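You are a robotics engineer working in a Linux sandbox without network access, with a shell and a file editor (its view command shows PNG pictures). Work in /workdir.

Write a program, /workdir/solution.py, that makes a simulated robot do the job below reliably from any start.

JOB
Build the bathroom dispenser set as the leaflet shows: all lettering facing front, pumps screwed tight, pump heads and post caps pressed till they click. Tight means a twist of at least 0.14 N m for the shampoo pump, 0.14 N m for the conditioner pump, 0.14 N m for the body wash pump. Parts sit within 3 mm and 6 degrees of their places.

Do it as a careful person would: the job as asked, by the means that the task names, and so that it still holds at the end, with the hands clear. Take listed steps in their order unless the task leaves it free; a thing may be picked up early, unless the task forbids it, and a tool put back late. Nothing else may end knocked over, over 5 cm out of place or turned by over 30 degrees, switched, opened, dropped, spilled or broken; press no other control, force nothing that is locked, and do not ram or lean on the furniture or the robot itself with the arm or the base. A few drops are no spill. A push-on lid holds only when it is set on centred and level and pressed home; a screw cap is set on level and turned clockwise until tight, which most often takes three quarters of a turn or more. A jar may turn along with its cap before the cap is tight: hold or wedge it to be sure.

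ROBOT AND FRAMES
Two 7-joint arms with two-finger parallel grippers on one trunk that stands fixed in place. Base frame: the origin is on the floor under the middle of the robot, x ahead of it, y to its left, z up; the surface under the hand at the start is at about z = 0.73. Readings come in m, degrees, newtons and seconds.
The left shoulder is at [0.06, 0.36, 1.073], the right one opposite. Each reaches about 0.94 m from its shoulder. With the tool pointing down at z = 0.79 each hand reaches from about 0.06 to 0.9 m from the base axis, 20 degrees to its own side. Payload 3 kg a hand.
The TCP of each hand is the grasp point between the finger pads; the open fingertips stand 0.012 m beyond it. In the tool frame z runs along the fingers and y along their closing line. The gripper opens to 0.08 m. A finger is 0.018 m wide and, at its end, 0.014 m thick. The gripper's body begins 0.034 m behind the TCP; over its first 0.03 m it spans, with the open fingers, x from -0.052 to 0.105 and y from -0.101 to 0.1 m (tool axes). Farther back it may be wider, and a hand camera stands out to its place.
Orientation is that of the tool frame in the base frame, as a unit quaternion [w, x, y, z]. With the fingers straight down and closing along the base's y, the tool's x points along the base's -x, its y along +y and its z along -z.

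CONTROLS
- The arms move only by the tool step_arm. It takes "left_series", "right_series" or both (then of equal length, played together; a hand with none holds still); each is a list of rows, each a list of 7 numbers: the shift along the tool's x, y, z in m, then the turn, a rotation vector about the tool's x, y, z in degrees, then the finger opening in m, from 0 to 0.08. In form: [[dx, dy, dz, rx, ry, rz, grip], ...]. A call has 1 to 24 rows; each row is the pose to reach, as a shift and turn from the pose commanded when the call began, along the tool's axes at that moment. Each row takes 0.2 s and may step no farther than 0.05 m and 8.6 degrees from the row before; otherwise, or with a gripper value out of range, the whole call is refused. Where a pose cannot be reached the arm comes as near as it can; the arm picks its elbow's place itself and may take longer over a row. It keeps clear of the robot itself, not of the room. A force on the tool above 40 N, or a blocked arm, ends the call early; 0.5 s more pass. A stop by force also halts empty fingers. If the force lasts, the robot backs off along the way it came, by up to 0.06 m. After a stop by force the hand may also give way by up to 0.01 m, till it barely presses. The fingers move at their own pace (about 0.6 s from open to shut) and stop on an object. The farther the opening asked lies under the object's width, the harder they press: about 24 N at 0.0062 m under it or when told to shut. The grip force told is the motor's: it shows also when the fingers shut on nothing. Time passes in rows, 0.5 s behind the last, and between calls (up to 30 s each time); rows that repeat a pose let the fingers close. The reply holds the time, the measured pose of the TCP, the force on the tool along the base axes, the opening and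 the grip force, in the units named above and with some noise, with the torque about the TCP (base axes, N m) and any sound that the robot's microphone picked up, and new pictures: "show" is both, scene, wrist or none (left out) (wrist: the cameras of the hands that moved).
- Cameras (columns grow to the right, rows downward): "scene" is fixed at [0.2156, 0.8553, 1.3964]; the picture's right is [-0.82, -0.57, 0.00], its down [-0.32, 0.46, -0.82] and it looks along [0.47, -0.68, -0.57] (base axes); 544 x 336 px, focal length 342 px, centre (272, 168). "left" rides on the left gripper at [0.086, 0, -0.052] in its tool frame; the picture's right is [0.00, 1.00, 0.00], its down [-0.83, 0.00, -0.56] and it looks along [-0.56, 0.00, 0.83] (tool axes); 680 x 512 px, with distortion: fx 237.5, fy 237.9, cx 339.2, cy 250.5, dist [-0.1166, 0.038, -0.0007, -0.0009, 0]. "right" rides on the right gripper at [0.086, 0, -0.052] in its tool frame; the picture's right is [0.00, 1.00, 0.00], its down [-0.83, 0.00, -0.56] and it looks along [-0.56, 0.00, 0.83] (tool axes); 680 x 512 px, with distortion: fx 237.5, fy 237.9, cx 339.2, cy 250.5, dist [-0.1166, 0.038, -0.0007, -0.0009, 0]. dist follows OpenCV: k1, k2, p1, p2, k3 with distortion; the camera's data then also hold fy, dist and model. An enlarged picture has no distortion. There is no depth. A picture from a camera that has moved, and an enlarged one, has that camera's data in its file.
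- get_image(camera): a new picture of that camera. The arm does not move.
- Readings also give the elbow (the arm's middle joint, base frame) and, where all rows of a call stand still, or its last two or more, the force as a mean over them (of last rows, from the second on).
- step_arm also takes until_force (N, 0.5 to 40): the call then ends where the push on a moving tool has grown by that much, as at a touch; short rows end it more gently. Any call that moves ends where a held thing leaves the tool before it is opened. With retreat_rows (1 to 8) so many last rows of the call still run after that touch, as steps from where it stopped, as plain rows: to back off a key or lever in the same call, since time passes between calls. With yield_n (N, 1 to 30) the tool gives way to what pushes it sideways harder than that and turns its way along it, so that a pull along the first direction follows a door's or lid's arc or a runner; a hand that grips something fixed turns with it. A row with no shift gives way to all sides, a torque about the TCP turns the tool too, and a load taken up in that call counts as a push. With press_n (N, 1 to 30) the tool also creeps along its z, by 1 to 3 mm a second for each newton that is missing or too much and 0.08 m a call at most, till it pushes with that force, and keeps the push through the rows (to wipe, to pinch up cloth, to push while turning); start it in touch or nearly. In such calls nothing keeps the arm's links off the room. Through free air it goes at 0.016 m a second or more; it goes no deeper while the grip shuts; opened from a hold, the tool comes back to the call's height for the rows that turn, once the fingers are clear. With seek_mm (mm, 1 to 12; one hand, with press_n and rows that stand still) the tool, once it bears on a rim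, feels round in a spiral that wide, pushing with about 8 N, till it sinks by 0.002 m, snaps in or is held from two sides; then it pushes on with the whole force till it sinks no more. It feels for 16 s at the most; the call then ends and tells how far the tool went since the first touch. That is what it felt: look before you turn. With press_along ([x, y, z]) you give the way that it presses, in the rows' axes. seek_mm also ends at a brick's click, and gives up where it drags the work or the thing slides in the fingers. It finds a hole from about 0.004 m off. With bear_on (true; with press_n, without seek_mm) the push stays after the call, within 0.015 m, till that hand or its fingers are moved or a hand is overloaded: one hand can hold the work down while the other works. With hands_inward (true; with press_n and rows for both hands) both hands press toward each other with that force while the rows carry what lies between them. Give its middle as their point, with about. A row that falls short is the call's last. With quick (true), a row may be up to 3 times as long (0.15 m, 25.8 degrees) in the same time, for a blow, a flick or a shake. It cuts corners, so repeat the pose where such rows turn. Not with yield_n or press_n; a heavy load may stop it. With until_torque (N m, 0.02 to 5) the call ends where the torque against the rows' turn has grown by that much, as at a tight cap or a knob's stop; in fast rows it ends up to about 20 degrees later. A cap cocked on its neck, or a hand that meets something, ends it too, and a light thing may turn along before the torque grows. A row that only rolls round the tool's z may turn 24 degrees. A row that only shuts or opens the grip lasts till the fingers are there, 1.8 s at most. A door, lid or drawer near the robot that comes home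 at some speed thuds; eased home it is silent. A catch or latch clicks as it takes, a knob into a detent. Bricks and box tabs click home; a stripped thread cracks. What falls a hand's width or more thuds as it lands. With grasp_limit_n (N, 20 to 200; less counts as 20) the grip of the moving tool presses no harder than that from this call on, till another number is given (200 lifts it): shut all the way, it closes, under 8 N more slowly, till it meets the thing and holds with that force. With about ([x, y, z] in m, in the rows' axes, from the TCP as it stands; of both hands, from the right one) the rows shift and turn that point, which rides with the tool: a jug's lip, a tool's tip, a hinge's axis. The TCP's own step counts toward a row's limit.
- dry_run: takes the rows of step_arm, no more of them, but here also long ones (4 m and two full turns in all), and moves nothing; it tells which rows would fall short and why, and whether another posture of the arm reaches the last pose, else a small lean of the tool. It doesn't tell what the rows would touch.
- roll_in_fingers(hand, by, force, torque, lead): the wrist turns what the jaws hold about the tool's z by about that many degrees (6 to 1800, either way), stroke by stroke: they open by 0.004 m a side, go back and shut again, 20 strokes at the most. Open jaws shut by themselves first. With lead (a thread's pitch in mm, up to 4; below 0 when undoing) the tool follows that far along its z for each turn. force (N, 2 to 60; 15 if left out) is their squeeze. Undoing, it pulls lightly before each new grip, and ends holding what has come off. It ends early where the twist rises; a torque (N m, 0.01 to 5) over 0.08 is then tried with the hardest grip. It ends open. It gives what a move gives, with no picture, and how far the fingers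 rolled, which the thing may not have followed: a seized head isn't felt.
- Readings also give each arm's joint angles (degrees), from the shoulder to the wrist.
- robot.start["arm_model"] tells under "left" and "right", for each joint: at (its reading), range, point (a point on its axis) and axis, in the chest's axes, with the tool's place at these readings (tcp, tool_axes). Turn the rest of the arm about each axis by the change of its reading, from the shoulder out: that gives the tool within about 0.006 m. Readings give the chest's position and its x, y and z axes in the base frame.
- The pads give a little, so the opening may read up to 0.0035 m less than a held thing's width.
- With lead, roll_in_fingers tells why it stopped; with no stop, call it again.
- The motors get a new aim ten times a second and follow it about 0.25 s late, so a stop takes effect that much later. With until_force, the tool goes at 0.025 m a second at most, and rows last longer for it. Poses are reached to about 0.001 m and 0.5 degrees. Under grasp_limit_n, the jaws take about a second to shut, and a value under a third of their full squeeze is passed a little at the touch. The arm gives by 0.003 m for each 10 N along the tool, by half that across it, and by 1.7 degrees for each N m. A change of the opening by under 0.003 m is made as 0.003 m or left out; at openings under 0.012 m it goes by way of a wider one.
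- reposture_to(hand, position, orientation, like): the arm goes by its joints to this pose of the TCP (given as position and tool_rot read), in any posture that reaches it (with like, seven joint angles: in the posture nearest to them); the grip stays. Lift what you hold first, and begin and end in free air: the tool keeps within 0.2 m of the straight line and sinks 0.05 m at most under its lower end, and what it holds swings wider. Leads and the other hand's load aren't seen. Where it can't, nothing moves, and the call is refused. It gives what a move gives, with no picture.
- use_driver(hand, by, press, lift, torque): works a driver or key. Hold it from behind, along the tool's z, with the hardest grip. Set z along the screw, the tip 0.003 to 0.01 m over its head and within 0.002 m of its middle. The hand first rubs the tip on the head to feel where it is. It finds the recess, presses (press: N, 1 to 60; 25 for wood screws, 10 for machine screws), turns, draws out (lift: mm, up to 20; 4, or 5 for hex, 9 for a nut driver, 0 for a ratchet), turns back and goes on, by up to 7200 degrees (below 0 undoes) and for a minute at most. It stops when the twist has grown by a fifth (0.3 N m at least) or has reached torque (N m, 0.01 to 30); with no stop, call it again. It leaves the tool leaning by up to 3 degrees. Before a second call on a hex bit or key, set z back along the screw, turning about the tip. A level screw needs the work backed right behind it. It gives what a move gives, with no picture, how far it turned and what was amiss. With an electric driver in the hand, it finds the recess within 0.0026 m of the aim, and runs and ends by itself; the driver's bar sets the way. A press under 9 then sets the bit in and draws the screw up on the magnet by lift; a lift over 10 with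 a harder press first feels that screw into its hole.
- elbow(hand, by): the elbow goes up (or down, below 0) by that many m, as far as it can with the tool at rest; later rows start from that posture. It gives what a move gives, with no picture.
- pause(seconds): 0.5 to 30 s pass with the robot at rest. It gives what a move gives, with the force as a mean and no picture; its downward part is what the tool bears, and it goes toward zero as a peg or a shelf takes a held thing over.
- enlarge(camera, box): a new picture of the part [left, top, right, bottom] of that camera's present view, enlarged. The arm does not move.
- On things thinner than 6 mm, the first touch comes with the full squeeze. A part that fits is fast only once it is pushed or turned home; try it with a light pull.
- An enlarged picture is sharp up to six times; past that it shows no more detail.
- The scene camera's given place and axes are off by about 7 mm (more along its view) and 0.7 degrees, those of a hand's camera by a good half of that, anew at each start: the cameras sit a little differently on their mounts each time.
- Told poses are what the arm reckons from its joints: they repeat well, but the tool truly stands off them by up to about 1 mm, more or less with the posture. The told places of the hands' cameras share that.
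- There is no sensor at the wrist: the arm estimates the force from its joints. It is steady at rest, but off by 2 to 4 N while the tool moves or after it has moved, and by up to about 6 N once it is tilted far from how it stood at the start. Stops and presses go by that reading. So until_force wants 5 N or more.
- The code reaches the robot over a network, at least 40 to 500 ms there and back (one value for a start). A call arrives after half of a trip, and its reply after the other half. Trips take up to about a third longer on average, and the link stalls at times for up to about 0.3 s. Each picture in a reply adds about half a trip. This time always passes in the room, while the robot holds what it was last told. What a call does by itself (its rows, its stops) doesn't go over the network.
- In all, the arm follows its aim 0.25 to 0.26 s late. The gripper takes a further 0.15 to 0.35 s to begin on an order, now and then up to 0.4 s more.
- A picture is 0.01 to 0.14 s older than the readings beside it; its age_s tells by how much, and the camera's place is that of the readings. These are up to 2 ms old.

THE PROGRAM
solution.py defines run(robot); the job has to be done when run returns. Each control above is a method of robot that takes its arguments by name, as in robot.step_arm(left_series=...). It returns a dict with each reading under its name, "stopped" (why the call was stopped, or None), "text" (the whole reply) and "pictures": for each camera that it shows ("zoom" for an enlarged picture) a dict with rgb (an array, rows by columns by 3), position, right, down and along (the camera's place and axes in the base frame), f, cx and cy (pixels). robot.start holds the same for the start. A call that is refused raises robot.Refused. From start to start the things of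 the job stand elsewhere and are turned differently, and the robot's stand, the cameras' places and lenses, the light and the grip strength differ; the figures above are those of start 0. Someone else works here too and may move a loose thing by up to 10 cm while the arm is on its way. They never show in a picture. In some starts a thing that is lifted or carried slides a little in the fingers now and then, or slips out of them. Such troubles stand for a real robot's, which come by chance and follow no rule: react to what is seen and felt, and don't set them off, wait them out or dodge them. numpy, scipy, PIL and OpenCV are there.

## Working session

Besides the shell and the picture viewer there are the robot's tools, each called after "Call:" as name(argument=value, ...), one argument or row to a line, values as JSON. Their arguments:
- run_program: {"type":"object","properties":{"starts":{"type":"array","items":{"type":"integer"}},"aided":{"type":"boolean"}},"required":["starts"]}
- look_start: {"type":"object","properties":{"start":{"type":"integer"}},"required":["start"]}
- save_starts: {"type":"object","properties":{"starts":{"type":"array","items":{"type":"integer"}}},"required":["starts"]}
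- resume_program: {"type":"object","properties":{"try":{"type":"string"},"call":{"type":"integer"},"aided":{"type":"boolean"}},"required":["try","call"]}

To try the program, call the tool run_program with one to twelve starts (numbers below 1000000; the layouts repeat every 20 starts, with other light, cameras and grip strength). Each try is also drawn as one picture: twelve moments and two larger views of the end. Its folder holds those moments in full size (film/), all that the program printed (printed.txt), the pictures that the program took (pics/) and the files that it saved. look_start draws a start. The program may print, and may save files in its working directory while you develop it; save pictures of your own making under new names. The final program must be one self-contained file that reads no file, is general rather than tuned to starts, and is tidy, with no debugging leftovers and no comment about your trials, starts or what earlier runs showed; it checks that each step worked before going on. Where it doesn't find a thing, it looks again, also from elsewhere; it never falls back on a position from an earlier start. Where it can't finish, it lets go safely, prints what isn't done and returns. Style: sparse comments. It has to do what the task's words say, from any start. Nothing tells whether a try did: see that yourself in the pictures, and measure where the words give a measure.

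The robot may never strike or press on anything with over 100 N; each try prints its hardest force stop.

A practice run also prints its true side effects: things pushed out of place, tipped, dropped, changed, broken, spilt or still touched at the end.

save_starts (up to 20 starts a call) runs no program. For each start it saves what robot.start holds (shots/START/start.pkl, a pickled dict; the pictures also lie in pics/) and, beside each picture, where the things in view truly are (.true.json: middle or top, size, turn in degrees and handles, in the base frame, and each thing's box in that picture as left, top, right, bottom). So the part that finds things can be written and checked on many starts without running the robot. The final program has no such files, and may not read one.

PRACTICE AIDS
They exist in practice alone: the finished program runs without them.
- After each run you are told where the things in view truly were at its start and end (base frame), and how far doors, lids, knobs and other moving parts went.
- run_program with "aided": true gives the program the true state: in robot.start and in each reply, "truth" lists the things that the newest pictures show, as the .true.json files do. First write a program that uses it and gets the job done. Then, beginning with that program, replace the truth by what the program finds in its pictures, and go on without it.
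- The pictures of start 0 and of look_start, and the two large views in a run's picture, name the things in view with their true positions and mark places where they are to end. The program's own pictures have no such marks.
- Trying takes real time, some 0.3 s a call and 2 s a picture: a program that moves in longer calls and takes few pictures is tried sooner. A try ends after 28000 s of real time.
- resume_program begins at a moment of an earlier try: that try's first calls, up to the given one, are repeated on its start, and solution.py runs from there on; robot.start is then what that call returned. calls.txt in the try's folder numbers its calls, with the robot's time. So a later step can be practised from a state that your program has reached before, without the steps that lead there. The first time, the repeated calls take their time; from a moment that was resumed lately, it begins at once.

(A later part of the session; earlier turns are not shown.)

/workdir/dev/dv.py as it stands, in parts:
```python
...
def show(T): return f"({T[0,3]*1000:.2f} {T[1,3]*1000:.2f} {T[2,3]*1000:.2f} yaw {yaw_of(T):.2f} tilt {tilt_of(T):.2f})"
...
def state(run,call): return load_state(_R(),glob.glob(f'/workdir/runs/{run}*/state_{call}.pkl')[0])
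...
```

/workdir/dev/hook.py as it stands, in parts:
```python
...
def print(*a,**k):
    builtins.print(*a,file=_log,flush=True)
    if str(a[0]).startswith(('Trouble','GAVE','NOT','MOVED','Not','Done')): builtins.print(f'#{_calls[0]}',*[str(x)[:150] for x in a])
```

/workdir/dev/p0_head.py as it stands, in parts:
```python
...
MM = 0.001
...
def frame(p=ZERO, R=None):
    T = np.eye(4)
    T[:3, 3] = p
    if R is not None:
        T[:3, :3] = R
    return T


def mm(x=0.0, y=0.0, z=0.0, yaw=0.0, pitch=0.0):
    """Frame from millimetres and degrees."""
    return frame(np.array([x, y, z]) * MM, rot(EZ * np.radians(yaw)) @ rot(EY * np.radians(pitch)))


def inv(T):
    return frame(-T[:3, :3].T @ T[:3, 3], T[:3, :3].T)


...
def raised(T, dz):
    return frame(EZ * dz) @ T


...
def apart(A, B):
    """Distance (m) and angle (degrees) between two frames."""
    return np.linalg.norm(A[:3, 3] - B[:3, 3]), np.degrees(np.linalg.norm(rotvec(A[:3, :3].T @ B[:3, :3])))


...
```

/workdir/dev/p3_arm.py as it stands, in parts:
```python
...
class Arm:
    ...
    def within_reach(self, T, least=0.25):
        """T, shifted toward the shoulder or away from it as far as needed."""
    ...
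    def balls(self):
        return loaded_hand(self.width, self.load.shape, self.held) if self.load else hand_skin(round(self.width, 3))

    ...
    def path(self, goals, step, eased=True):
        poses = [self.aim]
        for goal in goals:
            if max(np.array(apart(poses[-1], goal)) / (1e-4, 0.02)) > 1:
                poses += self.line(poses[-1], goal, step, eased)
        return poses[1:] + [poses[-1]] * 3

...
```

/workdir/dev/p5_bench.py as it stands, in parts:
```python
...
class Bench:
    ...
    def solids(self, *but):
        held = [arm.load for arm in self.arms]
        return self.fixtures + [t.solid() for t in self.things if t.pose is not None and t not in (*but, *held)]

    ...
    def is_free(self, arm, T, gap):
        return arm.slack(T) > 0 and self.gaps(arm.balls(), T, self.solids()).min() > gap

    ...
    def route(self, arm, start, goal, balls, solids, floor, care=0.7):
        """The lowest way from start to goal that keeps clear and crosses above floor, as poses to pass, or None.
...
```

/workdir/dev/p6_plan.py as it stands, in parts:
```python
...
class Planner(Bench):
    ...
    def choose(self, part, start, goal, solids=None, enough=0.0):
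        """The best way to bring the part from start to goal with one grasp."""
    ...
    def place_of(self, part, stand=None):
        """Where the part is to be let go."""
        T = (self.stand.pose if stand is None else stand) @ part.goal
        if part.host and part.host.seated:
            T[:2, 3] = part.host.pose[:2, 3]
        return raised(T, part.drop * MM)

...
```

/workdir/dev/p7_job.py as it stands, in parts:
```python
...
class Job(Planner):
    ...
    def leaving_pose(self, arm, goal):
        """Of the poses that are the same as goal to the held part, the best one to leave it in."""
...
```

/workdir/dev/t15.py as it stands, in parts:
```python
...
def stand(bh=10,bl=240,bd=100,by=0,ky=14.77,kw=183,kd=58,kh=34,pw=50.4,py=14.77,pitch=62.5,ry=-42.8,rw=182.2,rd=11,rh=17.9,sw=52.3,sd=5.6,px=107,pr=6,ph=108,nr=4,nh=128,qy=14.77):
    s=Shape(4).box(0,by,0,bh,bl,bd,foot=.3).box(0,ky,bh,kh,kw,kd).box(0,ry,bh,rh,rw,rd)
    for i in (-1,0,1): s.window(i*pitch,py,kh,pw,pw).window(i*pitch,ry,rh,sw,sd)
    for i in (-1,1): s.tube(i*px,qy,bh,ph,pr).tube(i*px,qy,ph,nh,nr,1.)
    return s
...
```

```bash
cd /workdir; cat dev/dv.py dev/t28.py
```

```text
import pickle,glob,os,sys,json,time
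for f in sorted(glob.glob('/workdir/dev/p[0-9]*_*.py')): exec(compile(open(f).read(),f,'exec'))
from PIL import Image
def rundir(n): return n if isinstance(n,str) else glob.glob(f'/workdir/runs/{n:03d}_*')[0]
def views(run,tag=None,shared=True,nums=None):
    run=rundir(run); out=[]; lenses={}
    pngs=sorted(glob.glob(run+'/pics/*_zoom.png'),key=lambda f:int(os.path.basename(f).split('_')[0]))
    fs=sorted(glob.glob(run+'/v[0-9]*.pkl'),key=lambda f:int(os.path.basename(f)[1:-4]))
    pngs=pngs[len(pngs)-len(fs):]
    for k,(f,png) in enumerate(zip(fs,pngs)):
        if nums and k+1 not in nums: continue
        d=pickle.load(open(f,'rb'))
        if tag and not any(d['tag'].startswith(t) for t in ([tag] if isinstance(tag,str) else tag)): continue
        L=lenses.setdefault(d['side'],Lens(d['mount'])) if shared else Lens(d['mount'])
        L.error=d['error']
        v=View(dict(d['pic'],rgb=np.array(Image.open(png).convert('RGB'))),L,d['tcp'],d['opening']); v.d=d; v.tag=d['tag']; v.side=d['side']; v.num=k+1
        out.append(v)
    return out
def truth(start):
    T={}
    for c in ['scene','left','right']:
        for t in json.load(open(f'/workdir/shots/{start%20}/pics/000_{c}.true.json'))['things']:
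            T[(t['name'],tuple(t['centre']))]=t
    return list(T.values())
def draw(view,items=(),scale=1,others=()):
    im=cv2.resize(view.rgb,None,fx=scale,fy=scale,interpolation=cv2.INTER_CUBIC if scale>1 else cv2.INTER_AREA)
    im=(255*(im/255.)**0.8).astype(np.uint8)
    for shape,T in items:
        Q,uv,n,w=view.edges(shape,T,others)
        for p in uv: cv2.circle(im,tuple(np.round(((p+.5)*scale-.5)*16).astype(int)),11,(255,0,0),-1,cv2.LINE_AA,4)
    return im
def sheet(name,ims,cols=2,rot=True,labels=None):
    h=max(i.shape[0] for i in ims);w=max(i.shape[1] for i in ims)
    M=np.zeros((-(-len(ims)//cols)*h,cols*w,3),np.uint8)
    for k,i in enumerate(ims):
        M[k//cols*h:k//cols*h+i.shape[0],k%cols*w:k%cols*w+i.shape[1]]=i[::-1,::-1] if rot else i
        if labels: cv2.putText(M,str(labels[k]),(k%cols*w+3,k//cols*h+14),0,.45,(255,255,0),1,cv2.LINE_AA)
    Image.fromarray(M).save(f'/workdir/pics/{name}.png')
def show(T): return f"({T[0,3]*1000:.2f} {T[1,3]*1000:.2f} {T[2,3]*1000:.2f} yaw {yaw_of(T):.2f} tilt {tilt_of(T):.2f})"
def dims(make,par,sets,names=None,iters=6,reach=0.8,verbose=True,free=(1,1,0,0,0,1)):
    from scipy.spatial import cKDTree
    par=dict(par); names=names or list(par)
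    for it in range(iters):
        sh=make(**par); rows=[];Js=[];Ws=[]
        shs={k:make(**{**par,k:par[k]+1e-3}) for k in names}
        for S in sets:
            S[0],q=fit(sh,S[0],S[1],free,(reach,reach)); T=S[0]
            for v in S[1]:
                Q,uv,n,w=v.edges(sh,T)
                if not len(Q): continue
                px=max(1.5,reach*MM*v.scale(T[:3,3])); off,tr=find_edges(v,uv,n,px); J=[]
                for k in names:
                    Q2,uv2,_,_=v.edges(shs[k],T)
                    d,i=cKDTree(Q2).query(Q); uv2=np.where(d[:,None]<1e-5,uv2[i],uv)
                    J.append(((uv2-uv)*n).sum(1)/1e-3)
                Js.append(np.array(J).T);rows.append(off);Ws.append(np.c_[w*tr,np.full(len(w),px*.4)])
        J=np.vstack(Js);e=np.concatenate(rows);W0=np.vstack(Ws);d=np.zeros(len(names))
        for _ in range(8):
            W=W0[:,0]/(1+((e-J@d)/W0[:,1])**2)**2
            d=np.linalg.solve(J.T@(J*W[:,None])+0.3*np.eye(len(d)),J.T@(W*e))
        for k,x in zip(names,d): par[k]+=x
    if verbose: print({k:round(float(v),2) for k,v in par.items()},'rms',np.sqrt((W*(e-J@d)**2).sum()/W.sum()).round(3))
    return par
def tpose(start,name,k=0):
    t=[t for t in truth(start) if t['name']==name][k]; c=np.array(t['centre'])*1000; z=t['foot_top_z'][0]*1000
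    T=mm(c[0],c[1],z,t['yaw'])
    if name.endswith('head'): T=T@mm(0,12,0)
    if name.endswith('pump'): T=T@mm(0,0,84)
    return T
def calib(V,side,T0,use=('stand','survey','far'),fingers=True,verbose=True):
    vs=[v for v in V if v.side==side]; lens=vs[0].lens; lens.error=np.zeros(6)
    S=[]
    fv=[v for v in vs if v.tag=='fingers'][0]
    if fingers:
        if fv.opening is not None: fv.gap=fv.opening; fv.opening=None
        S.append(Sight(finger_edges(fv.gap),fv.tool,[fv],np.zeros(6)))
    st=Sight(STAND,T0,[v for v in vs if v.tag in use],(1,1,.003,0,0,1))
    refine(S+[st],(7,6,5,4,3,2.5,2,1.5,1.2,.8,.6,.6),lens)
    if verbose: print(side,np.round(lens.error*1000,2),show(st.pose),[round(s.share,2) for s in S+[st]])
    return st.pose
def defaults(f):
    import inspect
    return {k:v.default for k,v in inspect.signature(f).parameters.items()}
NAMES=('shampoo','conditioner','body wash')
def tworld(s):
    W={'stand':(STAND,tpose(s,'dispenser stand')),'bar':(BAR,tpose(s,'lock bar'))}
    for i,n in enumerate(NAMES):
        W[f'bottle{i}']=(BOTTLE,tpose(s,n+' bottle')); W[f'pump{i}']=(PUMP,tpose(s,n+' pump')); W[f'head{i}']=(HEAD,tpose(s,n+' pump head')); W[f'plate{i}']=(PLATE,tpose(s,n+' name plate'))
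    for k in (0,1): W[f'cap{k}']=(CAP,tpose(s,'post cap',k))
    W['prack']=(PUMP_RACK,W['pump1'][1]@mm(z=-100)); W['nrack']=(PLATE_RACK,W['plate0'][1]@mm(z=-4))
    return W
def survey_runs():
    CAL=pickle.load(open('/workdir/dev/CAL.pkl','rb'))
    for run in sorted(glob.glob('/workdir/runs/01[01]_*')):
        s=int(run.split('start')[1]); V=views(run)
        for v in V: v.lens.error=CAL[s,v.side]['error']
        yield s,V
_calls=[0]
def note(*a): pass
_src=open('/workdir/dev/hook.py').read(); exec(_src[_src.index('def load_state'):_src.index('_install=Job')])
class _R: Refused=Exception
def state(run,call): return load_state(_R(),glob.glob(f'/workdir/runs/{run}*/state_{call}.pkl')[0])
def surveys():
    """(label, start, views) for every survey on record; only those before anything was moved."""
    for s,V in survey_runs():
        vs=[v for v in V if v.tag in('survey','far')]
        for side in('left','right'):
            q=[v for v in vs if v.side==side]; q[0].lens.table=table_tint(q,.73)
        yield f'old{s}',s,vs
    for run in sorted(glob.glob('/workdir/runs/*')):
        n=int(os.path.basename(run)[:3]); s=int(run.split('start')[1])
        if n<24 or not os.path.exists(run+'/v016.pkl') or pickle.load(open(run+'/v001.pkl','rb'))['call']>10: continue
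        every=run.endswith('024_start2')
        V=views(run,nums=None if every else range(1,18))
        for v in V: v.lens.table=v.d['table'] if v.num>9 else v.lens.table
        if not every: 
            d={side:[v for v in V if v.side==side][-1].d for side in('left','right')}
        yield f'{n}_{s}',s,V[:4]+V[5:9]
        if every:
            for k in range(16,56,8): yield f'{n}_{s}_{k}',s,V[k:k+8]
from dv import *
import dv
class Fake:
    def __init__(s,st): s.start=pickle.load(open(f'/workdir/shots/{st}/start.pkl','rb'))
def note(w,th,T,*a): print('   ',w,show(T),*[round(float(x),3) for x in a])
dv.note=note
LEAF=pickle.load(open('LEAF.pkl','rb'))
def truejob(s,cls=Planner):
    J=cls(Fake(s)); W=tworld(s)
    J.stand.pose=W['stand'][1]; J.bar.pose=W['bar'][1]; J.pump_rack.pose=W['prack'][1]; J.plate_rack.pose=W['nrack'][1]
    J.bar_rest.pose=J.bar.pose@mm(z=-12)
    for n,L in (('bottle',J.bottles),('cap',J.caps),('pump',J.pumps),('head',J.heads),('plate',J.plates)):
        for i,t in enumerate(L): t.pose=W[f'{n}{i}'][1]
    J.leaflet,J.table,J.table_size=LEAF[s]; length,width=J.table_size
    J.fixtures=[(Shape(1000).box(0, 0, -40, 0, length, 3 * width),J.table),(Shape(1000).box(length / 2 + 50, 0, 0, 900, 100, 3 * width),J.table),(LEAFLET,J.leaflet@LEAFLET_LEAN)]
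    return J
def trial(J,s):
    t0=time.time()
    print(s,show(J.stand.pose))
    aside,T=J.bottles_in_the_way(); c=0
    for b in aside:
        b.pose=J.stopover(b,T@b.goal,(T,J.stand.pose)); print('  aside',b.name,show(b.pose))
    w=J.choose(J.stand,J.stand.pose,T)
    lift=None
    if w.arm:
        arm=w.arm; arm.load,arm.held,arm.width=J.stand,inv(w.grasp.pose),.0576
        a,b=raised(w.start@w.grasp.pose,.015),raised(w.goal@w.grasp.pose,.015)
        v=J.route(arm,a,b,arm.balls(),J.solids(),0.0); arm.load=None; lift=v and round((v[1][2,3]-a[2,3])*1000+15)
    print('  ->',round(w.cost,1),show(T),w.arm and w.arm.side,'lift',lift,round(time.time()-t0,1))
    J.stand.pose=T; out=[]
    for p in J.parts:
      g=J.place_of(p)
      try:
        for o in J.in_the_way(p):
            S=J.stopover(o,J.place_of(o),[p.pose]); out.append(f'<{o.name} aside {J.choose(o,o.pose,S).cost:.1f}>'); o.pose=S
        w=J.choose(p,p.pose,g)
        if w.cost>2 and p.lies:
            S=J.stopover(p,g); out.append(f'[{w.cost:.1f} via {J.choose(p,p.pose,S).cost:.1f}]'); p.pose=S; w=J.choose(p,p.pose,g)
        if not w.arm: raise Trouble('no way')
        out.append(f'{w.arm.side[0]}{w.cost:.2f}'+'C'*int(w.arm.cramped(w.start@w.grasp.pose)))
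      except Trouble as t: out.append(f'FAIL({p.name})')
      p.pose=T@p.goal; p.seated=True
    print('  ',*out,round(time.time()-t0,1),flush=True)
if __name__=='__main__':
  for s in map(int,sys.argv[1:]) if sys.argv[1:] else LEAF: trial(truejob(s),s)
```

```bash
cd /workdir; for s in 10 16 17; do echo "=== $s"; grep -n "slipped" runs/032_start$s/log.txt; done; sed -n 42,75p runs/032_start10/log.txt | cut -c1-230; grep -n -B14 -A6 "slipped" runs/032_start10/log.txt | tail -24 | cut -c1-230; grep -n -B14 -A6 "slipped" runs/032_start16/log.txt | cut -c1-230;  grep -n -B14 -A6 "slipped" runs/032_start17/log.txt | cut -c1-230
```

```text
=== 10
72:Trouble: the conditioner bottle slipped out of the fingers.
114:Trouble: the body wash bottle slipped out of the fingers.
=== 16
134:Trouble: the body wash bottle slipped out of the fingers.
=== 17
51:Trouble: the shampoo bottle slipped out of the fingers.
== state 56 before shampoo bottle
  #56 v20 t145 c34 pick shampoo bottle (727.7 135.9 730.6 y115.7 t0.0) left 0.100 (0.0 0.0 110.0 y-90.0 t180.0) -91 
  #59 v21 t151 c34 sight shampoo bottle (728.0 135.6 730.3 y118.8 t0.0) 0.725  | err 0.0 0.6 1.1 y0.8 truetilt 0
  #60 v21 t155 c39 felt   0.4 left [ 0.1  0.3 -1. ] 
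  #61 v21 t158 c39 gripped   23.400 24.000 
  #65 v22 t168 c41 holdfits   0.77/0.2 0.77/0.2 0.77/0.2 0.80/0.9 0.81/0.9 0.77/1.2 
  #65 v22 t168 c41 sight shampoo bottle (628.5 43.4 776.8 y-90.0 t0.8) 0.811 hold (-0.3 1.5 -0.4 y-0.3 t0.8)  | err 0.7 0.2 0.6 y1.0 truetilt 0
  #66 v23 t168 c41 sight stand (541.5 -19.6 729.5 y-89.7 t0.0) 0.920  | err -0.5 0.4 -1.0 y0.3 truetilt 0
  #68 v23 t178 c41 felt   0.7 left [-1.8  1.   0.3] 
  #69 v23 t180 c41 felt   0.7 left [-2.3  0.   1.4] 
  #70 v23 t181 c41 bears   [ 0.4 -0.1 -0.1] [-2.2  0.1  1. ] 0 
  #71 v23 t182 c41 bears   [0.4 0.  0. ] [-1.3  0.2  0.3] 0 
  #72 v23 t183 c41 bears   [-0.1  0.1 -0. ] [0.5 0.6 0.3] 0 
  #73 v23 t184 c41 bears   [0.  0.  0.2] [-0.3 -0.1  0.2] 0 
  #74 v23 t186 c41 bears   [ 0.1 -0.1  0.1] [-0.4  0.   0.3] 0 
  #75 v23 t187 c41 bears   [0.  0.5 0. ] [1.  0.2 0. ] 0 
  #76 v23 t188 c41 bears   [ 0.   0.3 -0.4] [-0.3 -0.4  0.1] 0 
  #77 v23 t189 c41 bears   [-0.2  0.2 -0.2] [-1.4  0.   0.2] 0 
  #78 v23 t190 c41 bears   [0.  0.3 0.2] [-1.2 -0.7 -0.1] 0 
  #79 v23 t191 c41 bears   [ 0.  -0.2  0.6] [-1.8 -0.1  2.5] 0 
  #82 v24 t195 c41 sight shampoo bottle (556.6 42.2 742.2 y-90.2 t0.0) 0.904 placed (0.4 -0.6 0.6 y-0.5 t0.0)  | err -0.4 0.2 1.0 y-0.2 truetilt 0
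== state 82 before conditioner bottle
  #85 v25 t204 c42 sight conditioner bottle (809.9 245.8 730.3 y71.1 t0.0) 0.617  | err 0.9 -0.2 1.2 y0.1 truetilt 0
  #86 v26 t204 c43 sight conditioner bottle (810.2 245.9 730.4 y71.2 t0.0) 0.632  | err 1.2 -0.1 1.3 y0.2 truetilt 0
  #86 v26 t204 c43 face conditioner bottle (809.9 245.8 730.3 y71.1 t0.0) 0.129 919.766 
  #86 v26 t204 c43 pick conditioner bottle (809.9 245.8 730.3 y71.1 t0.0) left 0.023 (0.0 0.0 110.0 y180.0 t180.0) 125 
  #90 v27 t216 c43 sight conditioner bottle (808.6 245.9 730.0 y71.6 t0.0) 0.815  | err -0.4 -0.1 0.8 y0.6 truetilt 0
  #91 v27 t220 c43 felt   0.5 left [-0.2  0.   1.1] 
  #92 v27 t222 c43 gripped   23.400 24.300 
      #95 step_arm {} stopped: stopped in row 4 (left hand): the held thing left the tool {}
Trouble: the conditioner bottle slipped out of the fingers.
  #97 v27 t235 c43 felt   0.4 left [-1.1  0.7  0.2] 
  #120 v37 t275 c46 found stand (542.2 -19.4 729.5 y-89.7 t0.0) 0.852  | err 0.2 0.6 -1.0 y0.3 truetilt 0
  #120 v37 t275 c47 cand pump rack (722.6 -359.1 730.6 y82.0 t0.0) 0.663 0.783 0.000 
77-  #120 v37 t275 c49 found conditioner bottle (671.2 43.1 730.6 y35.9 t0.0)  | err 0.2 0.1 1.5 y-0.1 truetilt 0
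78-  #120 v37 t275 c50 cand body wash bottle (853.0 354.1 730.6 y37.0 t0.0) 0.998 0.814 0.000 
--
100-  #137 v40 t326 c60 bears   [0.5 0.2 0. ] [0.3 1.7 1.3] 0 
101-  #138 v40 t328 c60 bears   [0.4 0.2 0.3] [-0.3  1.9  1.8] 0 
102-  #139 v40 t329 c60 bears   [0.2 0.1 0.1] [0.2 0.3 2.2] 0 
103-  #140 v40 t330 c60 bears   [0.1 0.1 0.1] [-1.1  1.   1.7] 0 
104-  #141 v40 t331 c60 bears   [ 0.2  0.2 -0.3] [0.  1.4 2.5] 0 
105-  #142 v40 t332 c60 bears   [ 0.1  0.1 -0.2] [-1.8  0.5  1.2] 0 
106-  #143 v40 t333 c60 bears   [0.2 0.2 0.2] [-1.4  2.   2. ] 0 
107-  #146 v41 t337 c60 sight conditioner bottle (557.4 -19.3 742.6 y-89.4 t0.0) 0.837 placed (-0.3 -0.1 0.2 y0.4 t0.0)  | err 0.4 -0.3 1.4 y0.6 truetilt 0
108-== state 146 before body wash bottle
109-  #146 v41 t337 c62 pick body wash bottle (853.2 354.1 730.6 y-53.8 t0.0) left 0.375 (0.0 0.0 112.0 y-150.0 t165.0) 20 
110-  #151 v42 t352 c62 sight body wash bottle (853.1 354.7 730.3 y-53.1 t0.0) 0.752  | err -0.9 0.7 1.2 y-0.1 truetilt 0
111-  #152 v42 t356 c62 felt   0.7 left [-0.8  1.1  0.3] 
112-  #153 v42 t357 c62 gripped   23.400 24.800 
113-      #156 step_arm {} stopped: stopped in row 4 (left hand): the held thing left the tool {}
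114:Trouble: the body wash bottle slipped out of the fingers.
115-MOVED t367 body wash bottle by 6 [0.662, -0.081, 0.756] y-14.0 -> [0.656, -0.08, 0.754] y101.0 tilt 90
116-  #158 v42 t371 c63 felt   0.3 left [-0.3  0.9 -0.3] 
117-      #179 reposture_to {} stopped: None {}
118-  #182 v52 t415 c65 found stand (541.9 -19.5 730.4 y-89.7 t0.0) 0.837  | err -0.1 0.5 -0.1 y0.3 truetilt 0
119-  #182 v52 t415 c67 cand pump rack (722.7 -359.4 730.6 y82.0 t0.0) 0.649 0.818 0.000 
120-  #182 v52 t415 c68 cand body wash bottle (656.1 -56.7 730.6 y78.3 t0.0) 0.580 0.168 0.000 
120-  #155 v44 t407 c79 bears   [-0.   0.6 -0.8] [-1.4 -0.8 -0.3] 0 
121-  #156 v44 t408 c79 bears   [-0.1  0.7 -1. ] [-1.4 -0.6  0. ] 0 
122-  #157 v44 t409 c79 bears   [-0.3  0.4 -0.5] [-1.3  0.   0.2] 0 
123-  #158 v44 t410 c79 bears   [-0.1  0.3 -1.1] [-1.3 -0.2 -0.1] 0 
124-  #159 v44 t412 c79 bears   [ 0.1  0.3 -1. ] [-1.6 -1.1 -0.5] 0 
125-  #160 v44 t413 c79 bears   [-0.2  0.3 -0.4] [-1.9 -0.2  2.2] 0 
126-  #163 v45 t416 c79 sight conditioner bottle (474.0 -95.1 741.8 y-69.8 t0.0) 0.770 placed (-0.1 0.3 -0.4 y0.2 t0.0)  | err -1.0 -0.1 0.7 y0.2 truetilt 0
127-== state 163 before body wash bottle
128-  #163 v45 t416 c79 pick body wash bottle (480.0 329.7 730.4 y-0.4 t0.0) left 0.000 (0.0 0.0 110.0 y180.0 t180.0) 49 
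129-  #165 v46 t422 c79 sight body wash bottle (479.2 330.0 730.3 y-0.4 t0.0) 0.755  | err -0.8 -0.0 1.1 y-0.4 truetilt 0
130-  #166 v46 t426 c79 felt   0.6 left [-0.2 -0.3  0.1] 
131-  #167 v46 t428 c79 gripped   23.500 27.000 
132-MOVED t432 body wash name plate by 2 [0.378, 0.293, 0.748] y-73.0 -> [0.376, 0.293, 0.748] y-73.0 tilt 13
133-      #169 step_arm {} stopped: stopped in row 12 (left hand): the held thing left the tool {}
134:Trouble: the body wash bottle slipped out of the fingers.
135-  #171 v46 t438 c79 felt   0.6 left [-1.  -1.6 -1.1] 
136-  #193 v56 t478 c82 found stand (460.1 -100.3 730.3 y-70.0 t0.0) 0.644  | err 1.1 0.7 -0.2 y-0.0 truetilt 0
137-  #193 v56 t478 c90 found stand (460.1 -100.3 730.3 y-70.0 t0.0) 0.644  | err 1.1 0.7 -0.2 y-0.0 truetilt 0
138-  #193 v56 t478 c92 cand pump rack (571.9 -375.5 730.4 y100.6 t0.0) 0.587 0.788 0.000 
139-  #193 v56 t478 c93 cand body wash bottle (421.3 285.6 730.4 y66.4 t0.0) 0.999 0.215 0.000 
140-  #193 v56 t478 c93 cand body wash bottle (455.0 275.7 730.4 y79.9 t0.0) 0.639 0.102 0.000 
37-  #46 v19 t108 c44 sight stand (570.2 104.2 730.7 y104.7 t0.0) 0.914  | err 0.2 -0.8 0.2 y-0.3 truetilt 0
38-  #47 v19 t116 c44 felt   0.8 left [-0.2  0.  -0.1] 
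39-  #48 v19 t118 c44 gripped   58.100 23.900 
40-  #52 v19 t133 c44 felt   1.7 left [-2.   4.  -8.3] 
41-  #56 v20 t141 c45 sight stand (540.0 81.0 730.8 y-120.1 t0.0) 0.895  | err 0.0 -0.0 0.3 y-0.1 truetilt 0
42-== state 56 before shampoo bottle
43-  #60 v21 t158 c46 sight shampoo bottle (687.3 282.4 730.7 y54.9 t0.0) 0.851  | err 0.3 -0.6 1.5 y-0.1 truetilt 0
44-  #60 v21 t158 c46 face shampoo bottle (687.3 282.4 730.7 y54.9 t0.0) 0.156 920.276 
45-  #60 v21 t158 c46 pick shampoo bottle (687.3 282.4 730.7 y54.9 t0.0) left 0.000 (0.0 0.0 110.0 y180.0 t180.0) 107 
46-  #64 v22 t176 c46 sight shampoo bottle (687.0 283.2 730.6 y55.3 t0.0) 0.659  | err 0.0 0.2 1.4 y0.3 truetilt 0
47-  #65 v23 t176 c47 sight shampoo bottle (687.0 283.1 730.6 y55.4 t0.0) 0.618  | err 0.0 0.1 1.4 y0.4 truetilt 0
48-  #66 v23 t184 c47 felt   0.5 left [ 0.1  1.8 -1.5] 
49-  #67 v23 t187 c47 gripped   23.200 23.600 
50-      #71 step_arm {} stopped: stopped in row 7 (left hand): the held thing left the tool {}
51:Trouble: the shampoo bottle slipped out of the fingers.
52-MOVED t207 shampoo bottle by 20 [0.634, 0.098, 0.778] y-120.0 -> [0.648, 0.09, 0.767] y-121.0 tilt 76
53-  #73 v23 t211 c48 felt   0.8 left [-1.2  0.2 -1.9] 
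54-      #79 reposture_to {} stopped: None {}
55-  #97 v33 t281 c50 found stand (540.2 80.6 730.8 y-120.0 t0.0) 0.827  | err 0.2 -0.4 0.3 y-0.0 truetilt 0
56-  #97 v33 t281 c51 cand pump rack (606.8 -155.3 730.9 y79.6 t0.0) 0.595 0.814 0.000 
57-  #97 v33 t281 c52 cand shampoo bottle (664.9 76.6 730.9 y43.3 t0.0) 0.681 0.236 0.000 
```

View /workdir/runs/032_start17/film.png

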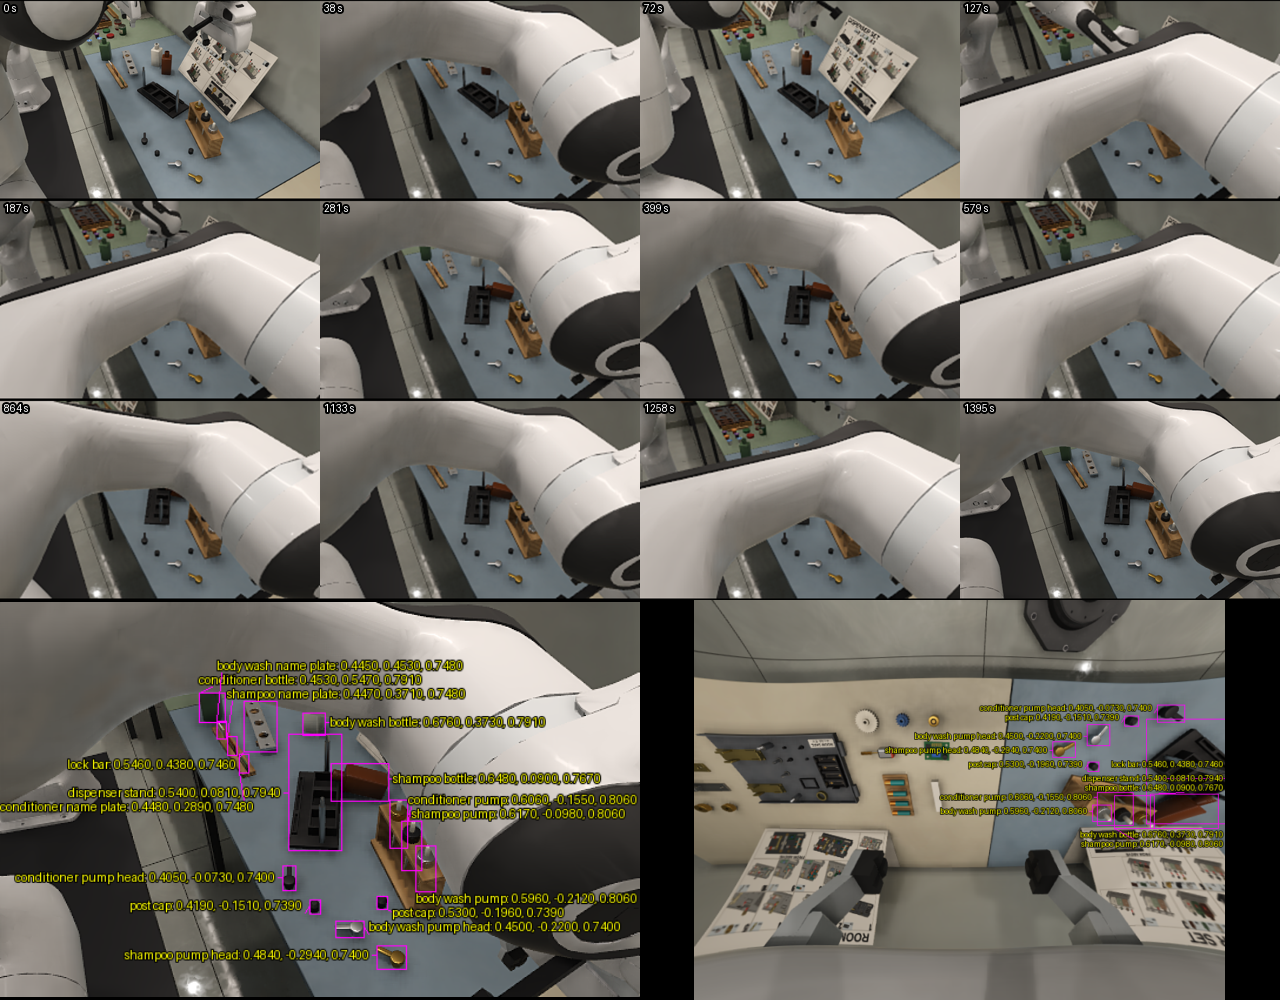

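```bash
cd /workdir; grep -c "" runs/027_*/log.txt runs/027_*/printed.txt | head -30; grep -n -B7 -A4 "left the tool\|slipped" runs/027_*/printed.txt runs/027_*/log.txt runs/028*/*.txt runs/029*/*.txt runs/025*/*.txt 2>/dev/null| cut -c1-220 | head -90
```

```text
runs/027_start1/log.txt:372
runs/027_start10/log.txt:109
runs/027_start11/log.txt:377
runs/027_start12/log.txt:254
runs/027_start13/log.txt:333
runs/027_start16/log.txt:53
runs/027_start4/log.txt:379
runs/027_start5/log.txt:330
runs/027_start6/log.txt:74
runs/027_start7/log.txt:374
runs/027_start8/log.txt:396
runs/027_start9/log.txt:464
runs/027_start1/printed.txt:1
runs/027_start10/printed.txt:8
runs/027_start11/printed.txt:1
runs/027_start12/printed.txt:17
runs/027_start13/printed.txt:7
runs/027_start16/printed.txt:7
runs/027_start4/printed.txt:1
runs/027_start5/printed.txt:9
runs/027_start6/printed.txt:7
runs/027_start7/printed.txt:1
runs/027_start8/printed.txt:1
runs/027_start9/printed.txt:11
runs/027_start10/printed.txt:1:#106 Trouble: the conditioner bottle slipped out of the fingers.
runs/027_start10/printed.txt-2-#107 MOVED t274 conditioner bottle by 14 [0.646, -0.006, 0.767] y-147.0 -> [0.649, -0.002, 0.754] y-139.0 tilt 90
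runs/027_start10/printed.txt-3-#130 Trouble: the conditioner bottle is not where it was.
runs/027_start10/printed.txt-4-#155 Trouble: the conditioner bottle is not where it was.
runs/027_start10/printed.txt-5-#179 Trouble: the conditioner bottle is not where it was.
--
runs/027_start12/printed.txt:1:#76 Trouble: the conditioner bottle slipped out of the fingers.
runs/027_start12/printed.txt-2-#240 Trouble: no clear way for the right arm.
runs/027_start12/printed.txt-3-#300 MOVED t743 dispenser stand by 15 [0.585, 0.122, 0.794] y-127.0 -> [0.595, 0.133, 0.794] y-126.0 tilt 0
runs/027_start12/printed.txt-4-#300 MOVED t743 conditioner bottle by 15 [0.598, 0.113, 0.803] y-127.0 -> [0.608, 0.124, 0.803] y-126.0 tilt 0
runs/027_start12/printed.txt-5-#300 MOVED t743 body wash bottle by 15 [0.561, 0.063, 0.803] y-127.0 -> [0.571, 0.074, 0.803] y-126.0 tilt 0
runs/027_start12/printed.txt-6-#300 MOVED t743 post cap by 15 [0.534, 0.028, 0.857] y105.0 -> [0.545, 0.038, 0.857] y105.0 tilt 0
runs/027_start12/printed.txt-7-#304 Trouble: the shampoo bottle is not where it was.
runs/027_start12/printed.txt-8-#354 Trouble: the right arm fell short by 2 mm and 104 degrees.
runs/027_start12/printed.txt-9-#380 MOVED t966 dispenser stand by 53 [0.595, 0.133, 0.794] y-126.0 -> [0.625, 0.177, 0.794] y-125.0 tilt 0
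runs/027_start12/printed.txt-10-#380 MOVED t966 conditioner bottle by 53 [0.608, 0.124, 0.803] y-126.0 -> [0.638, 0.168, 0.803] y-125.0 tilt 0
runs/027_start12/printed.txt-11-#380 MOVED t966 body wash bottle by 52 [0.571, 0.074, 0.803] y-126.0 -> [0.602, 0.116, 0.803] y-125.0 tilt 0
runs/027_start12/printed.txt-12-#380 MOVED t966 post cap by 53 [0.545, 0.039, 0.857] y105.0 -> [0.578, 0.08, 0.857] y107.0 tilt 0
runs/027_start12/printed.txt:13:#380 Trouble: the shampoo pump slipped out of the fingers.
runs/027_start12/printed.txt-14-#403 Trouble: the shampoo pump is not where it was.
runs/027_start12/printed.txt-15-#426 Trouble: the shampoo pump is not where it was.
runs/027_start12/printed.txt-16-#426 GAVE UP the shampoo pump is not where it was
runs/027_start12/printed.txt-17-#426 NOT PLACED ['shampoo pump', 'conditioner pump', 'body wash pump', 'shampoo pump head', 'conditioner pump head', 'body wash pump head', 'shampoo name plate', 'bod
--
runs/027_start6/printed.txt-1-#69 Trouble: something is in the way of the stand.
runs/027_start6/printed.txt-2-#72 Trouble: the right arm fell short by 9 mm and 1 degrees.
runs/027_start6/printed.txt:3:#87 Trouble: the stand slipped out of the fingers.
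runs/027_start6/printed.txt-4-#107 Trouble: the stand was not found.
runs/027_start6/printed.txt-5-#127 Trouble: the stand was not found.
runs/027_start6/printed.txt-6-#127 GAVE UP the stand was not found
runs/027_start6/printed.txt-7-#127 NOT PLACED ['shampoo bottle', 'conditioner bottle', 'body wash bottle', 'lock bar', 'left post cap', 'right post cap', 'shampoo pump', 'conditioner pump', 'body 
--
runs/027_start10/log.txt-64-  #97 v27 t245 c51 sight conditioner bottle (809.4 245.7 730.4 y71.2 t0.0) 0.625  | err 0.4 -0.3 1.2 y0.2 truetilt 0
runs/027_start10/log.txt-65-  #97 v27 t245 c51 face conditioner bottle (809.4 245.7 730.4 y71.2 t0.0) 0.126 916.569 
runs/027_start10/log.txt-66-  #97 v27 t245 c52 pick conditioner bottle (809.4 245.7 730.4 y71.2 t0.0) left 0.149 (0.0 0.0 92.5 y180.0 t180.0) 125 
runs/027_start10/log.txt-67-  #101 v27 t259 c52 felt   0.9 left [-0.3  0.9 -0.6] 
runs/027_start10/log.txt-68-  #102 v28 t259 c53 sight conditioner bottle (808.5 245.7 730.0 y70.7 t0.0) 0.768  | err -0.5 -0.3 0.8 y-0.3 truetilt 0
runs/027_start10/log.txt-69-  #103 v28 t264 c53 felt   0.6 left [-0.7 -1.2 -0.3] 
runs/027_start10/log.txt-70-  #104 v28 t266 c53 gripped   47.700 23.900 
runs/027_start10/log.txt:71:      #106 step_arm {} stopped: stopped in row 21 (left hand): the held thing left the tool {'heard': 'thud'}
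runs/027_start10/log.txt:72:Trouble: the conditioner bottle slipped out of the fingers.
runs/027_start10/log.txt-73-MOVED t274 conditioner bottle by 14 [0.646, -0.006, 0.767] y-147.0 -> [0.649, -0.002, 0.754] y-139.0 tilt 90
runs/027_start10/log.txt-74-  #126 v36 t307 c56 found stand (541.4 -19.7 730.3 y-90.0 t0.0) 0.859  | err 0.4 0.3 -0.2 y-0.0 truetilt 0
runs/027_start10/log.txt-75-  #126 v36 t307 c71 found left post cap (570.3 -280.2 730.7 y6.3 t0.0)  | err 0.3 -0.2 1.2 y0.0 truetilt 0
runs/027_start10/log.txt-76-  #126 v36 t307 c72 found right post cap (627.2 -241.1 730.7 y8.5 t0.0)  | err 0.2 -0.1 1.2 y-0.0 truetilt 0
--
runs/027_start12/log.txt-44-  #69 v21 t189 c38 sight shampoo bottle (634.5 162.2 742.3 y-126.1 t0.0) 0.847 placed (0.4 -0.4 -0.4 y0.9 t0.0)  | err -0.5 0.2 1.1 y-0.1 truetilt 0
runs/027_start12/log.txt-45-== state 69 before conditioner bottle
runs/027_start12/log.txt-46-  #69 v21 t189 c38 pick conditioner bottle (774.9 242.5 730.5 y2.4 t0.0) left 0.080 (0.0 0.0 92.5 y-0.0 t180.0) -123 
runs/027_start12/log.txt-47-  #71 v21 t195 c38 felt   0.5 left [-2.   1.2  0.8] 
runs/027_start12/log.txt-48-  #72 v22 t195 c38 sight conditioner bottle (775.1 242.5 730.2 y1.9 t0.0) 0.803  | err 0.1 0.5 1.0 y-0.1 truetilt 0
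runs/027_start12/log.txt-49-  #73 v22 t200 c38 felt   0.2 left [-0.6  1.2  0.4] 
runs/027_start12/log.txt-50-  #74 v22 t202 c38 gripped   47.600 40.000 
runs/027_start12/log.txt:51:      #76 step_arm {} stopped: stopped in row 5 (left hand): the held thing left the tool {}
runs/027_start12/log.txt:52:Trouble: the conditioner bottle slipped out of the fingers.
runs/027_start12/log.txt-53-  #97 v30 t250 c42 found stand (584.8 122.2 730.7 y-127.0 t0.0) 0.851  | err -0.2 0.2 0.2 y0.0 truetilt 0
runs/027_start12/log.txt-54-== state 97 before conditioner bottle
runs/027_start12/log.txt-55-  #97 v30 t250 c59 pick conditioner bottle (775.1 242.5 730.2 y1.9 t0.0) left 0.080 (0.0 0.0 92.5 y-0.0 t180.0) -124 
runs/027_start12/log.txt-56-  #101 v30 t281 c59 felt   0.6 left [-0.7  0.4  0.1] 
--
runs/027_start12/log.txt-233-  #377 v83 t958 c125 sight shampoo pump (642.2 177.5 858.9 y-66.4 t0.2) 0.634  | err -1.8 3.6 4.6 y-0.0 truetilt 0
runs/027_start12/log.txt-234-  #378 v83 t963 c125 felt   0.6 left [-0.6  1.9 -0.5] 
runs/027_start12/log.txt-235-  #379 v83 t964 c125 gripped   30.400 39.800 
runs/027_start12/log.txt-236-MOVED t966 dispenser stand by 53 [0.595, 0.133, 0.794] y-126.0 -> [0.625, 0.177, 0.794] y-125.0 tilt 0
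runs/027_start12/log.txt-237-MOVED t966 conditioner bottle by 53 [0.608, 0.124, 0.803] y-126.0 -> [0.638, 0.168, 0.803] y-125.0 tilt 0
runs/027_start12/log.txt-238-MOVED t966 body wash bottle by 52 [0.571, 0.074, 0.803] y-126.0 -> [0.602, 0.116, 0.803] y-125.0 tilt 0
runs/027_start12/log.txt-239-MOVED t966 post cap by 53 [0.545, 0.039, 0.857] y105.0 -> [0.578, 0.08, 0.857] y107.0 tilt 0
runs/027_start12/log.txt:240:      #380 step_arm {} stopped: stopped in row 5 (left hand): the held thing left the tool {}
runs/027_start12/log.txt:241:Trouble: the shampoo pump slipped out of the fingers.
runs/027_start12/log.txt-242-  #400 v91 t1005 c128 found stand (589.6 125.6 730.9 y-124.6 t0.0) 0.524  | err -35.4 -51.4 0.4 y0.4 truetilt 0
runs/027_start12/log.txt-243-== state 400 before shampoo pump
runs/027_start12/log.txt-244-  #400 v91 t1005 c137 pick shampoo pump (642.2 177.5 858.9 y-86.4 t0.2) left 0.000 (0.0 0.0 15.0 y180.0 t180.0) -24 
runs/027_start12/log.txt-245-  #403 v92 t1021 c137 sight shampoo pump (641.9 178.5 858.9 y-86.4 t0.2) 0.223  | err -31.1 -39.4 4.6 y-0.0 truetilt 0
--
runs/027_start6/log.txt-56-  #84 v27 t239 c123 spot stand (480.0 60.0 730.5 y-90.0 t0.0) 0.820 0.033 1.094 10.371 
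runs/027_start6/log.txt-57-  #84 v27 t239 c128 spot stand (520.0 80.0 730.5 y-70.0 t0.0) 1.321 0.026 1.094 1.142 
runs/027_start6/log.txt-58-  #84 v27 t239 c132 spot stand (540.0 100.0 730.5 y-50.0 t0.0) 1.551 0.035 1.094 11.142 
runs/027_start6/log.txt-59-  #84 v27 t239 c136 spot stand (480.0 100.0 730.5 y-90.0 t0.0) 1.989 0.019 1.094 1.142 
runs/027_start6/log.txt-60-  #84 v27 t239 c139 spot stand (560.0 100.0 730.5 y-30.0 t0.0) 2.148 0.051 1.108 11.142 
runs/027_start6/log.txt-61-  #84 v27 t239 c142 pick stand (589.5 20.6 730.6 y6.0 t0.0) right 1.094 (-24.0 16.3 32.0 y-0.0 t180.0) 103 
runs/027_start6/log.txt-62-      #87 step_arm {} stopped: None {'heard': 'thud'}
runs/027_start6/log.txt:63:Trouble: the stand slipped out of the fingers.
runs/027_start6/log.txt-64-      #91 reposture_to {} stopped: None {}
runs/027_start6/log.txt-65-  #107 v35 t324 c146 found stand (597.4 11.5 730.6 y1.5 t0.0) 0.043  | err 107.4 443.5 1.1 y177.5 truetilt 1
runs/027_start6/log.txt-66-  #107 v35 t324 c158 found stand (597.8 -87.3 730.6 y62.2 t0.0) 0.110  | err 107.8 344.7 1.1 y-121.8 truetilt 1
runs/027_start6/log.txt-67-Trouble: the stand was not found.
```

```bash
cd /workdir; grep -H " hold " runs/032_*/log.txt | awk '{for(i=1;i<=NF;i++) if($i=="hold"){z=$(i+3); if (z+0<-1.8||z+0>1.8) print}}' | cut -c1-200; for s in 10 16 17; do echo; echo $s; grep -n "" runs/032_start$s/calls.txt | sed -n '1,0p'; done; sed -n '90,97p;151,158p' runs/032_start10/calls.txt; sed -n '165,171p' runs/032_start16/calls.txt; sed -n '66,73p' runs/032_start17/calls.txt
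```

```text
runs/032_start1/log.txt:  #456 v92 t1038 c98 sight body wash name plate (516.3 -135.2 759.4 y-59.9 t0.4) 0.829 hold (0.2 0.2 -2.4 y-0.0 t0.3)  | err -0.8 -0.3 0.4 y0.1 truetilt 0
runs/032_start12/log.txt:  #480 v101 t1646 c116 sight shampoo name plate (589.8 195.7 759.7 y-127.2 t1.8) 0.898 hold (0.1 1.0 -2.4 y-0.1 t1.8)  | err 0.4 -1.1 -0.3 y-0.2 truetilt 0

10
1:1 4.2 s step_arm

16
1:1 4.8 s step_arm

17
1:1 3.4 s step_arm
90 216.3 s enlarge
91 220.1 s step_arm
92 221.9 s step_arm
93 223.4 s step_arm
94 228.4 s step_arm
95 229.7 s step_arm
96 231.6 s step_arm
97 235.0 s step_arm
151 351.9 s enlarge
152 355.6 s step_arm
153 357.4 s step_arm
154 359.0 s step_arm
155 364.0 s step_arm
156 365.4 s step_arm
157 367.2 s step_arm
158 370.6 s step_arm
165 421.6 s enlarge
166 425.7 s step_arm
167 427.5 s step_arm
168 429.2 s step_arm
169 432.3 s step_arm
170 434.1 s step_arm
171 437.5 s step_arm
66 184.3 s step_arm
67 186.9 s step_arm
68 189.4 s step_arm
69 195.8 s step_arm
70 201.3 s step_arm
71 204.0 s step_arm
72 206.8 s step_arm
73 211.1 s step_arm
```

```bash
cd /workdir/dev; cat > t60.py <<'E'
from dv import *
for run,call,name,pose,chunks in (('032_start17',56,'shampoo bottle',mm(687.0,283.1,730.6,55.4),(2,7)),('032_start10',82,'conditioner bottle',mm(808.6,245.9,730,71.6),(1,4)),('032_start10',146,'body wash bottle',mm(853.1,354.7,730.3,-53.1),(1,4)),('032_start16',163,'body wash bottle',mm(479.2,330,730.3,-.4),(0,12))):
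    J=state(run,call); part=next(p for p in J.parts if p.name==name); part.pose=pose
    w=J.choose(part,part.pose,J.place_of(part)); arm=w.arm
    arm.load,arm.held,arm.width=part,inv(w.grasp.pose),.0233
    arm.aim=arm.pose=raised(w.start@w.grasp.pose,.024)
    goal=J.leaving_pose(arm,J.place_of(part)); over=raised(goal,(part.depth+12)*MM)@inv(arm.held)
    beside=[arm.within_reach(frame(J.stand.pose[:3,:3]@(0,way*part.aside*MM,up))@over) for up in (0,.04,.09) for way in(-1,1)]
    free=[T for T in beside if J.is_free(arm,T,.012)]
    G=min(free,key=lambda T:5*T[2,3]+apart(T,arm.aim)[0])
    vias=J.route(arm,arm.aim,G,arm.balls(),J.solids(),0.0)
    P=arm.path(vias if vias[-3][2,3]-G[2,3]<.01 else vias[:-2],.025)
    k=chunks[0]*21+chunks[1]-1
    print(run,name,show(J.stand.pose),len(P),k)
    for i in range(max(0,k-5),min(len(P),k+2)): print('   ',i,show(P[i]@arm.held))
    print([show(v@arm.held) for v in vias])
E
python3 t60.py
```

```text
032_start17 shampoo bottle (540.02 80.99 730.82 yaw -120.06 tilt 0.00) 50 48
    43 (651.99 121.49 777.82 yaw -120.06 tilt 0.00)
    44 (648.58 105.75 777.82 yaw -120.06 tilt 0.00)
    45 (646.32 95.33 777.82 yaw -120.06 tilt 0.00)
    46 (645.51 91.56 777.82 yaw -120.06 tilt 0.00)
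    47 (645.51 91.56 777.82 yaw -120.06 tilt 0.00)
    48 (645.51 91.56 777.82 yaw -120.06 tilt 0.00)
    49 (645.51 91.56 777.82 yaw -120.06 tilt 0.00)
['(687.00 283.10 754.60 yaw 55.40 tilt 0.00)', '(687.00 283.10 777.82 yaw 55.40 tilt 0.00)', '(687.00 283.10 777.82 yaw 55.40 tilt 0.00)', '(687.00 283.10 777.82 yaw -120.06 tilt 0.00)', '(645.51 91.56 777.82 yaw -120.06 tilt 0.00)', '(645.51 91.56 777.82 yaw -120.06 tilt 0.00)', '(645.51 91.56 777.82 yaw -120.06 tilt 0.00)', '(645.51 91.56 777.82 yaw -120.06 tilt 0.00)']
032_start10 conditioner bottle (541.54 -19.55 729.53 yaw -89.72 tilt 0.00) 35 24
    19 (691.27 74.16 776.53 yaw -32.94 tilt 0.00)
    20 (682.72 61.64 776.53 yaw -40.56 tilt 0.00)
    21 (674.48 49.58 776.53 yaw -47.90 tilt 0.00)
    22 (666.65 38.12 776.53 yaw -54.87 tilt 0.00)
    23 (659.30 27.36 776.53 yaw -61.42 tilt 0.00)
    24 (652.51 17.42 776.53 yaw -67.47 tilt 0.00)
    25 (646.37 8.43 776.53 yaw -72.94 tilt 0.00)
['(808.60 245.90 754.00 yaw 71.60 tilt 0.00)', '(808.60 245.90 776.53 yaw 71.60 tilt 0.00)', '(627.54 -19.13 776.53 yaw -89.72 tilt 0.00)', '(627.54 -19.13 776.53 yaw -89.72 tilt 0.00)', '(627.54 -19.13 776.53 yaw -89.72 tilt 0.00)', '(627.54 -19.13 776.53 yaw -89.72 tilt 0.00)']
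032_start10 body wash bottle (541.47 -19.66 730.36 yaw -89.76 tilt 0.00) 35 24
    19 (707.06 72.17 777.36 yaw -76.86 tilt 0.00)
    20 (696.40 51.57 777.36 yaw -78.59 tilt 0.00)
    21 (686.15 31.74 777.36 yaw -80.26 tilt 0.00)
    22 (676.40 12.88 777.36 yaw -81.84 tilt 0.00)
    23 (667.26 -4.82 777.36 yaw -83.33 tilt 0.00)
    24 (658.81 -21.16 777.36 yaw -84.71 tilt 0.00)
    25 (651.16 -35.96 777.36 yaw -85.95 tilt 0.00)
['(853.10 354.70 754.30 yaw -53.10 tilt 0.00)', '(853.10 354.70 777.36 yaw -53.10 tilt 0.00)', '(627.72 -81.30 777.36 yaw -89.76 tilt 0.00)', '(627.72 -81.30 777.36 yaw -89.76 tilt 0.00)', '(627.72 -81.30 777.36 yaw -89.76 tilt 0.00)', '(627.72 -81.30 777.36 yaw -89.76 tilt 0.00)']
032_start16 body wash bottle (458.76 -100.79 730.29 yaw -69.96 tilt 0.00) 34 11
    6 (485.64 293.73 777.29 yaw -5.89 tilt 0.00)
    7 (488.23 279.12 777.29 yaw -8.10 tilt 0.00)
    8 (491.17 262.60 777.29 yaw -10.60 tilt 0.00)
    9 (494.40 244.37 777.29 yaw -13.36 tilt 0.00)
    10 (497.90 224.68 777.29 yaw -16.34 tilt 0.00)
    11 (501.61 203.75 777.29 yaw -19.51 tilt 0.00)
    12 (505.51 181.80 777.29 yaw -22.83 tilt 0.00)
['(479.20 330.00 754.30 yaw -0.40 tilt 0.00)', '(479.20 330.00 777.29 yaw -0.40 tilt 0.00)', '(560.79 -129.58 777.29 yaw -69.96 tilt 0.00)', '(560.79 -129.58 777.29 yaw -69.96 tilt 0.00)', '(560.79 -129.58 777.29 yaw -69.96 tilt 0.00)', '(560.79 -129.58 777.29 yaw -69.96 tilt 0.00)']
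```

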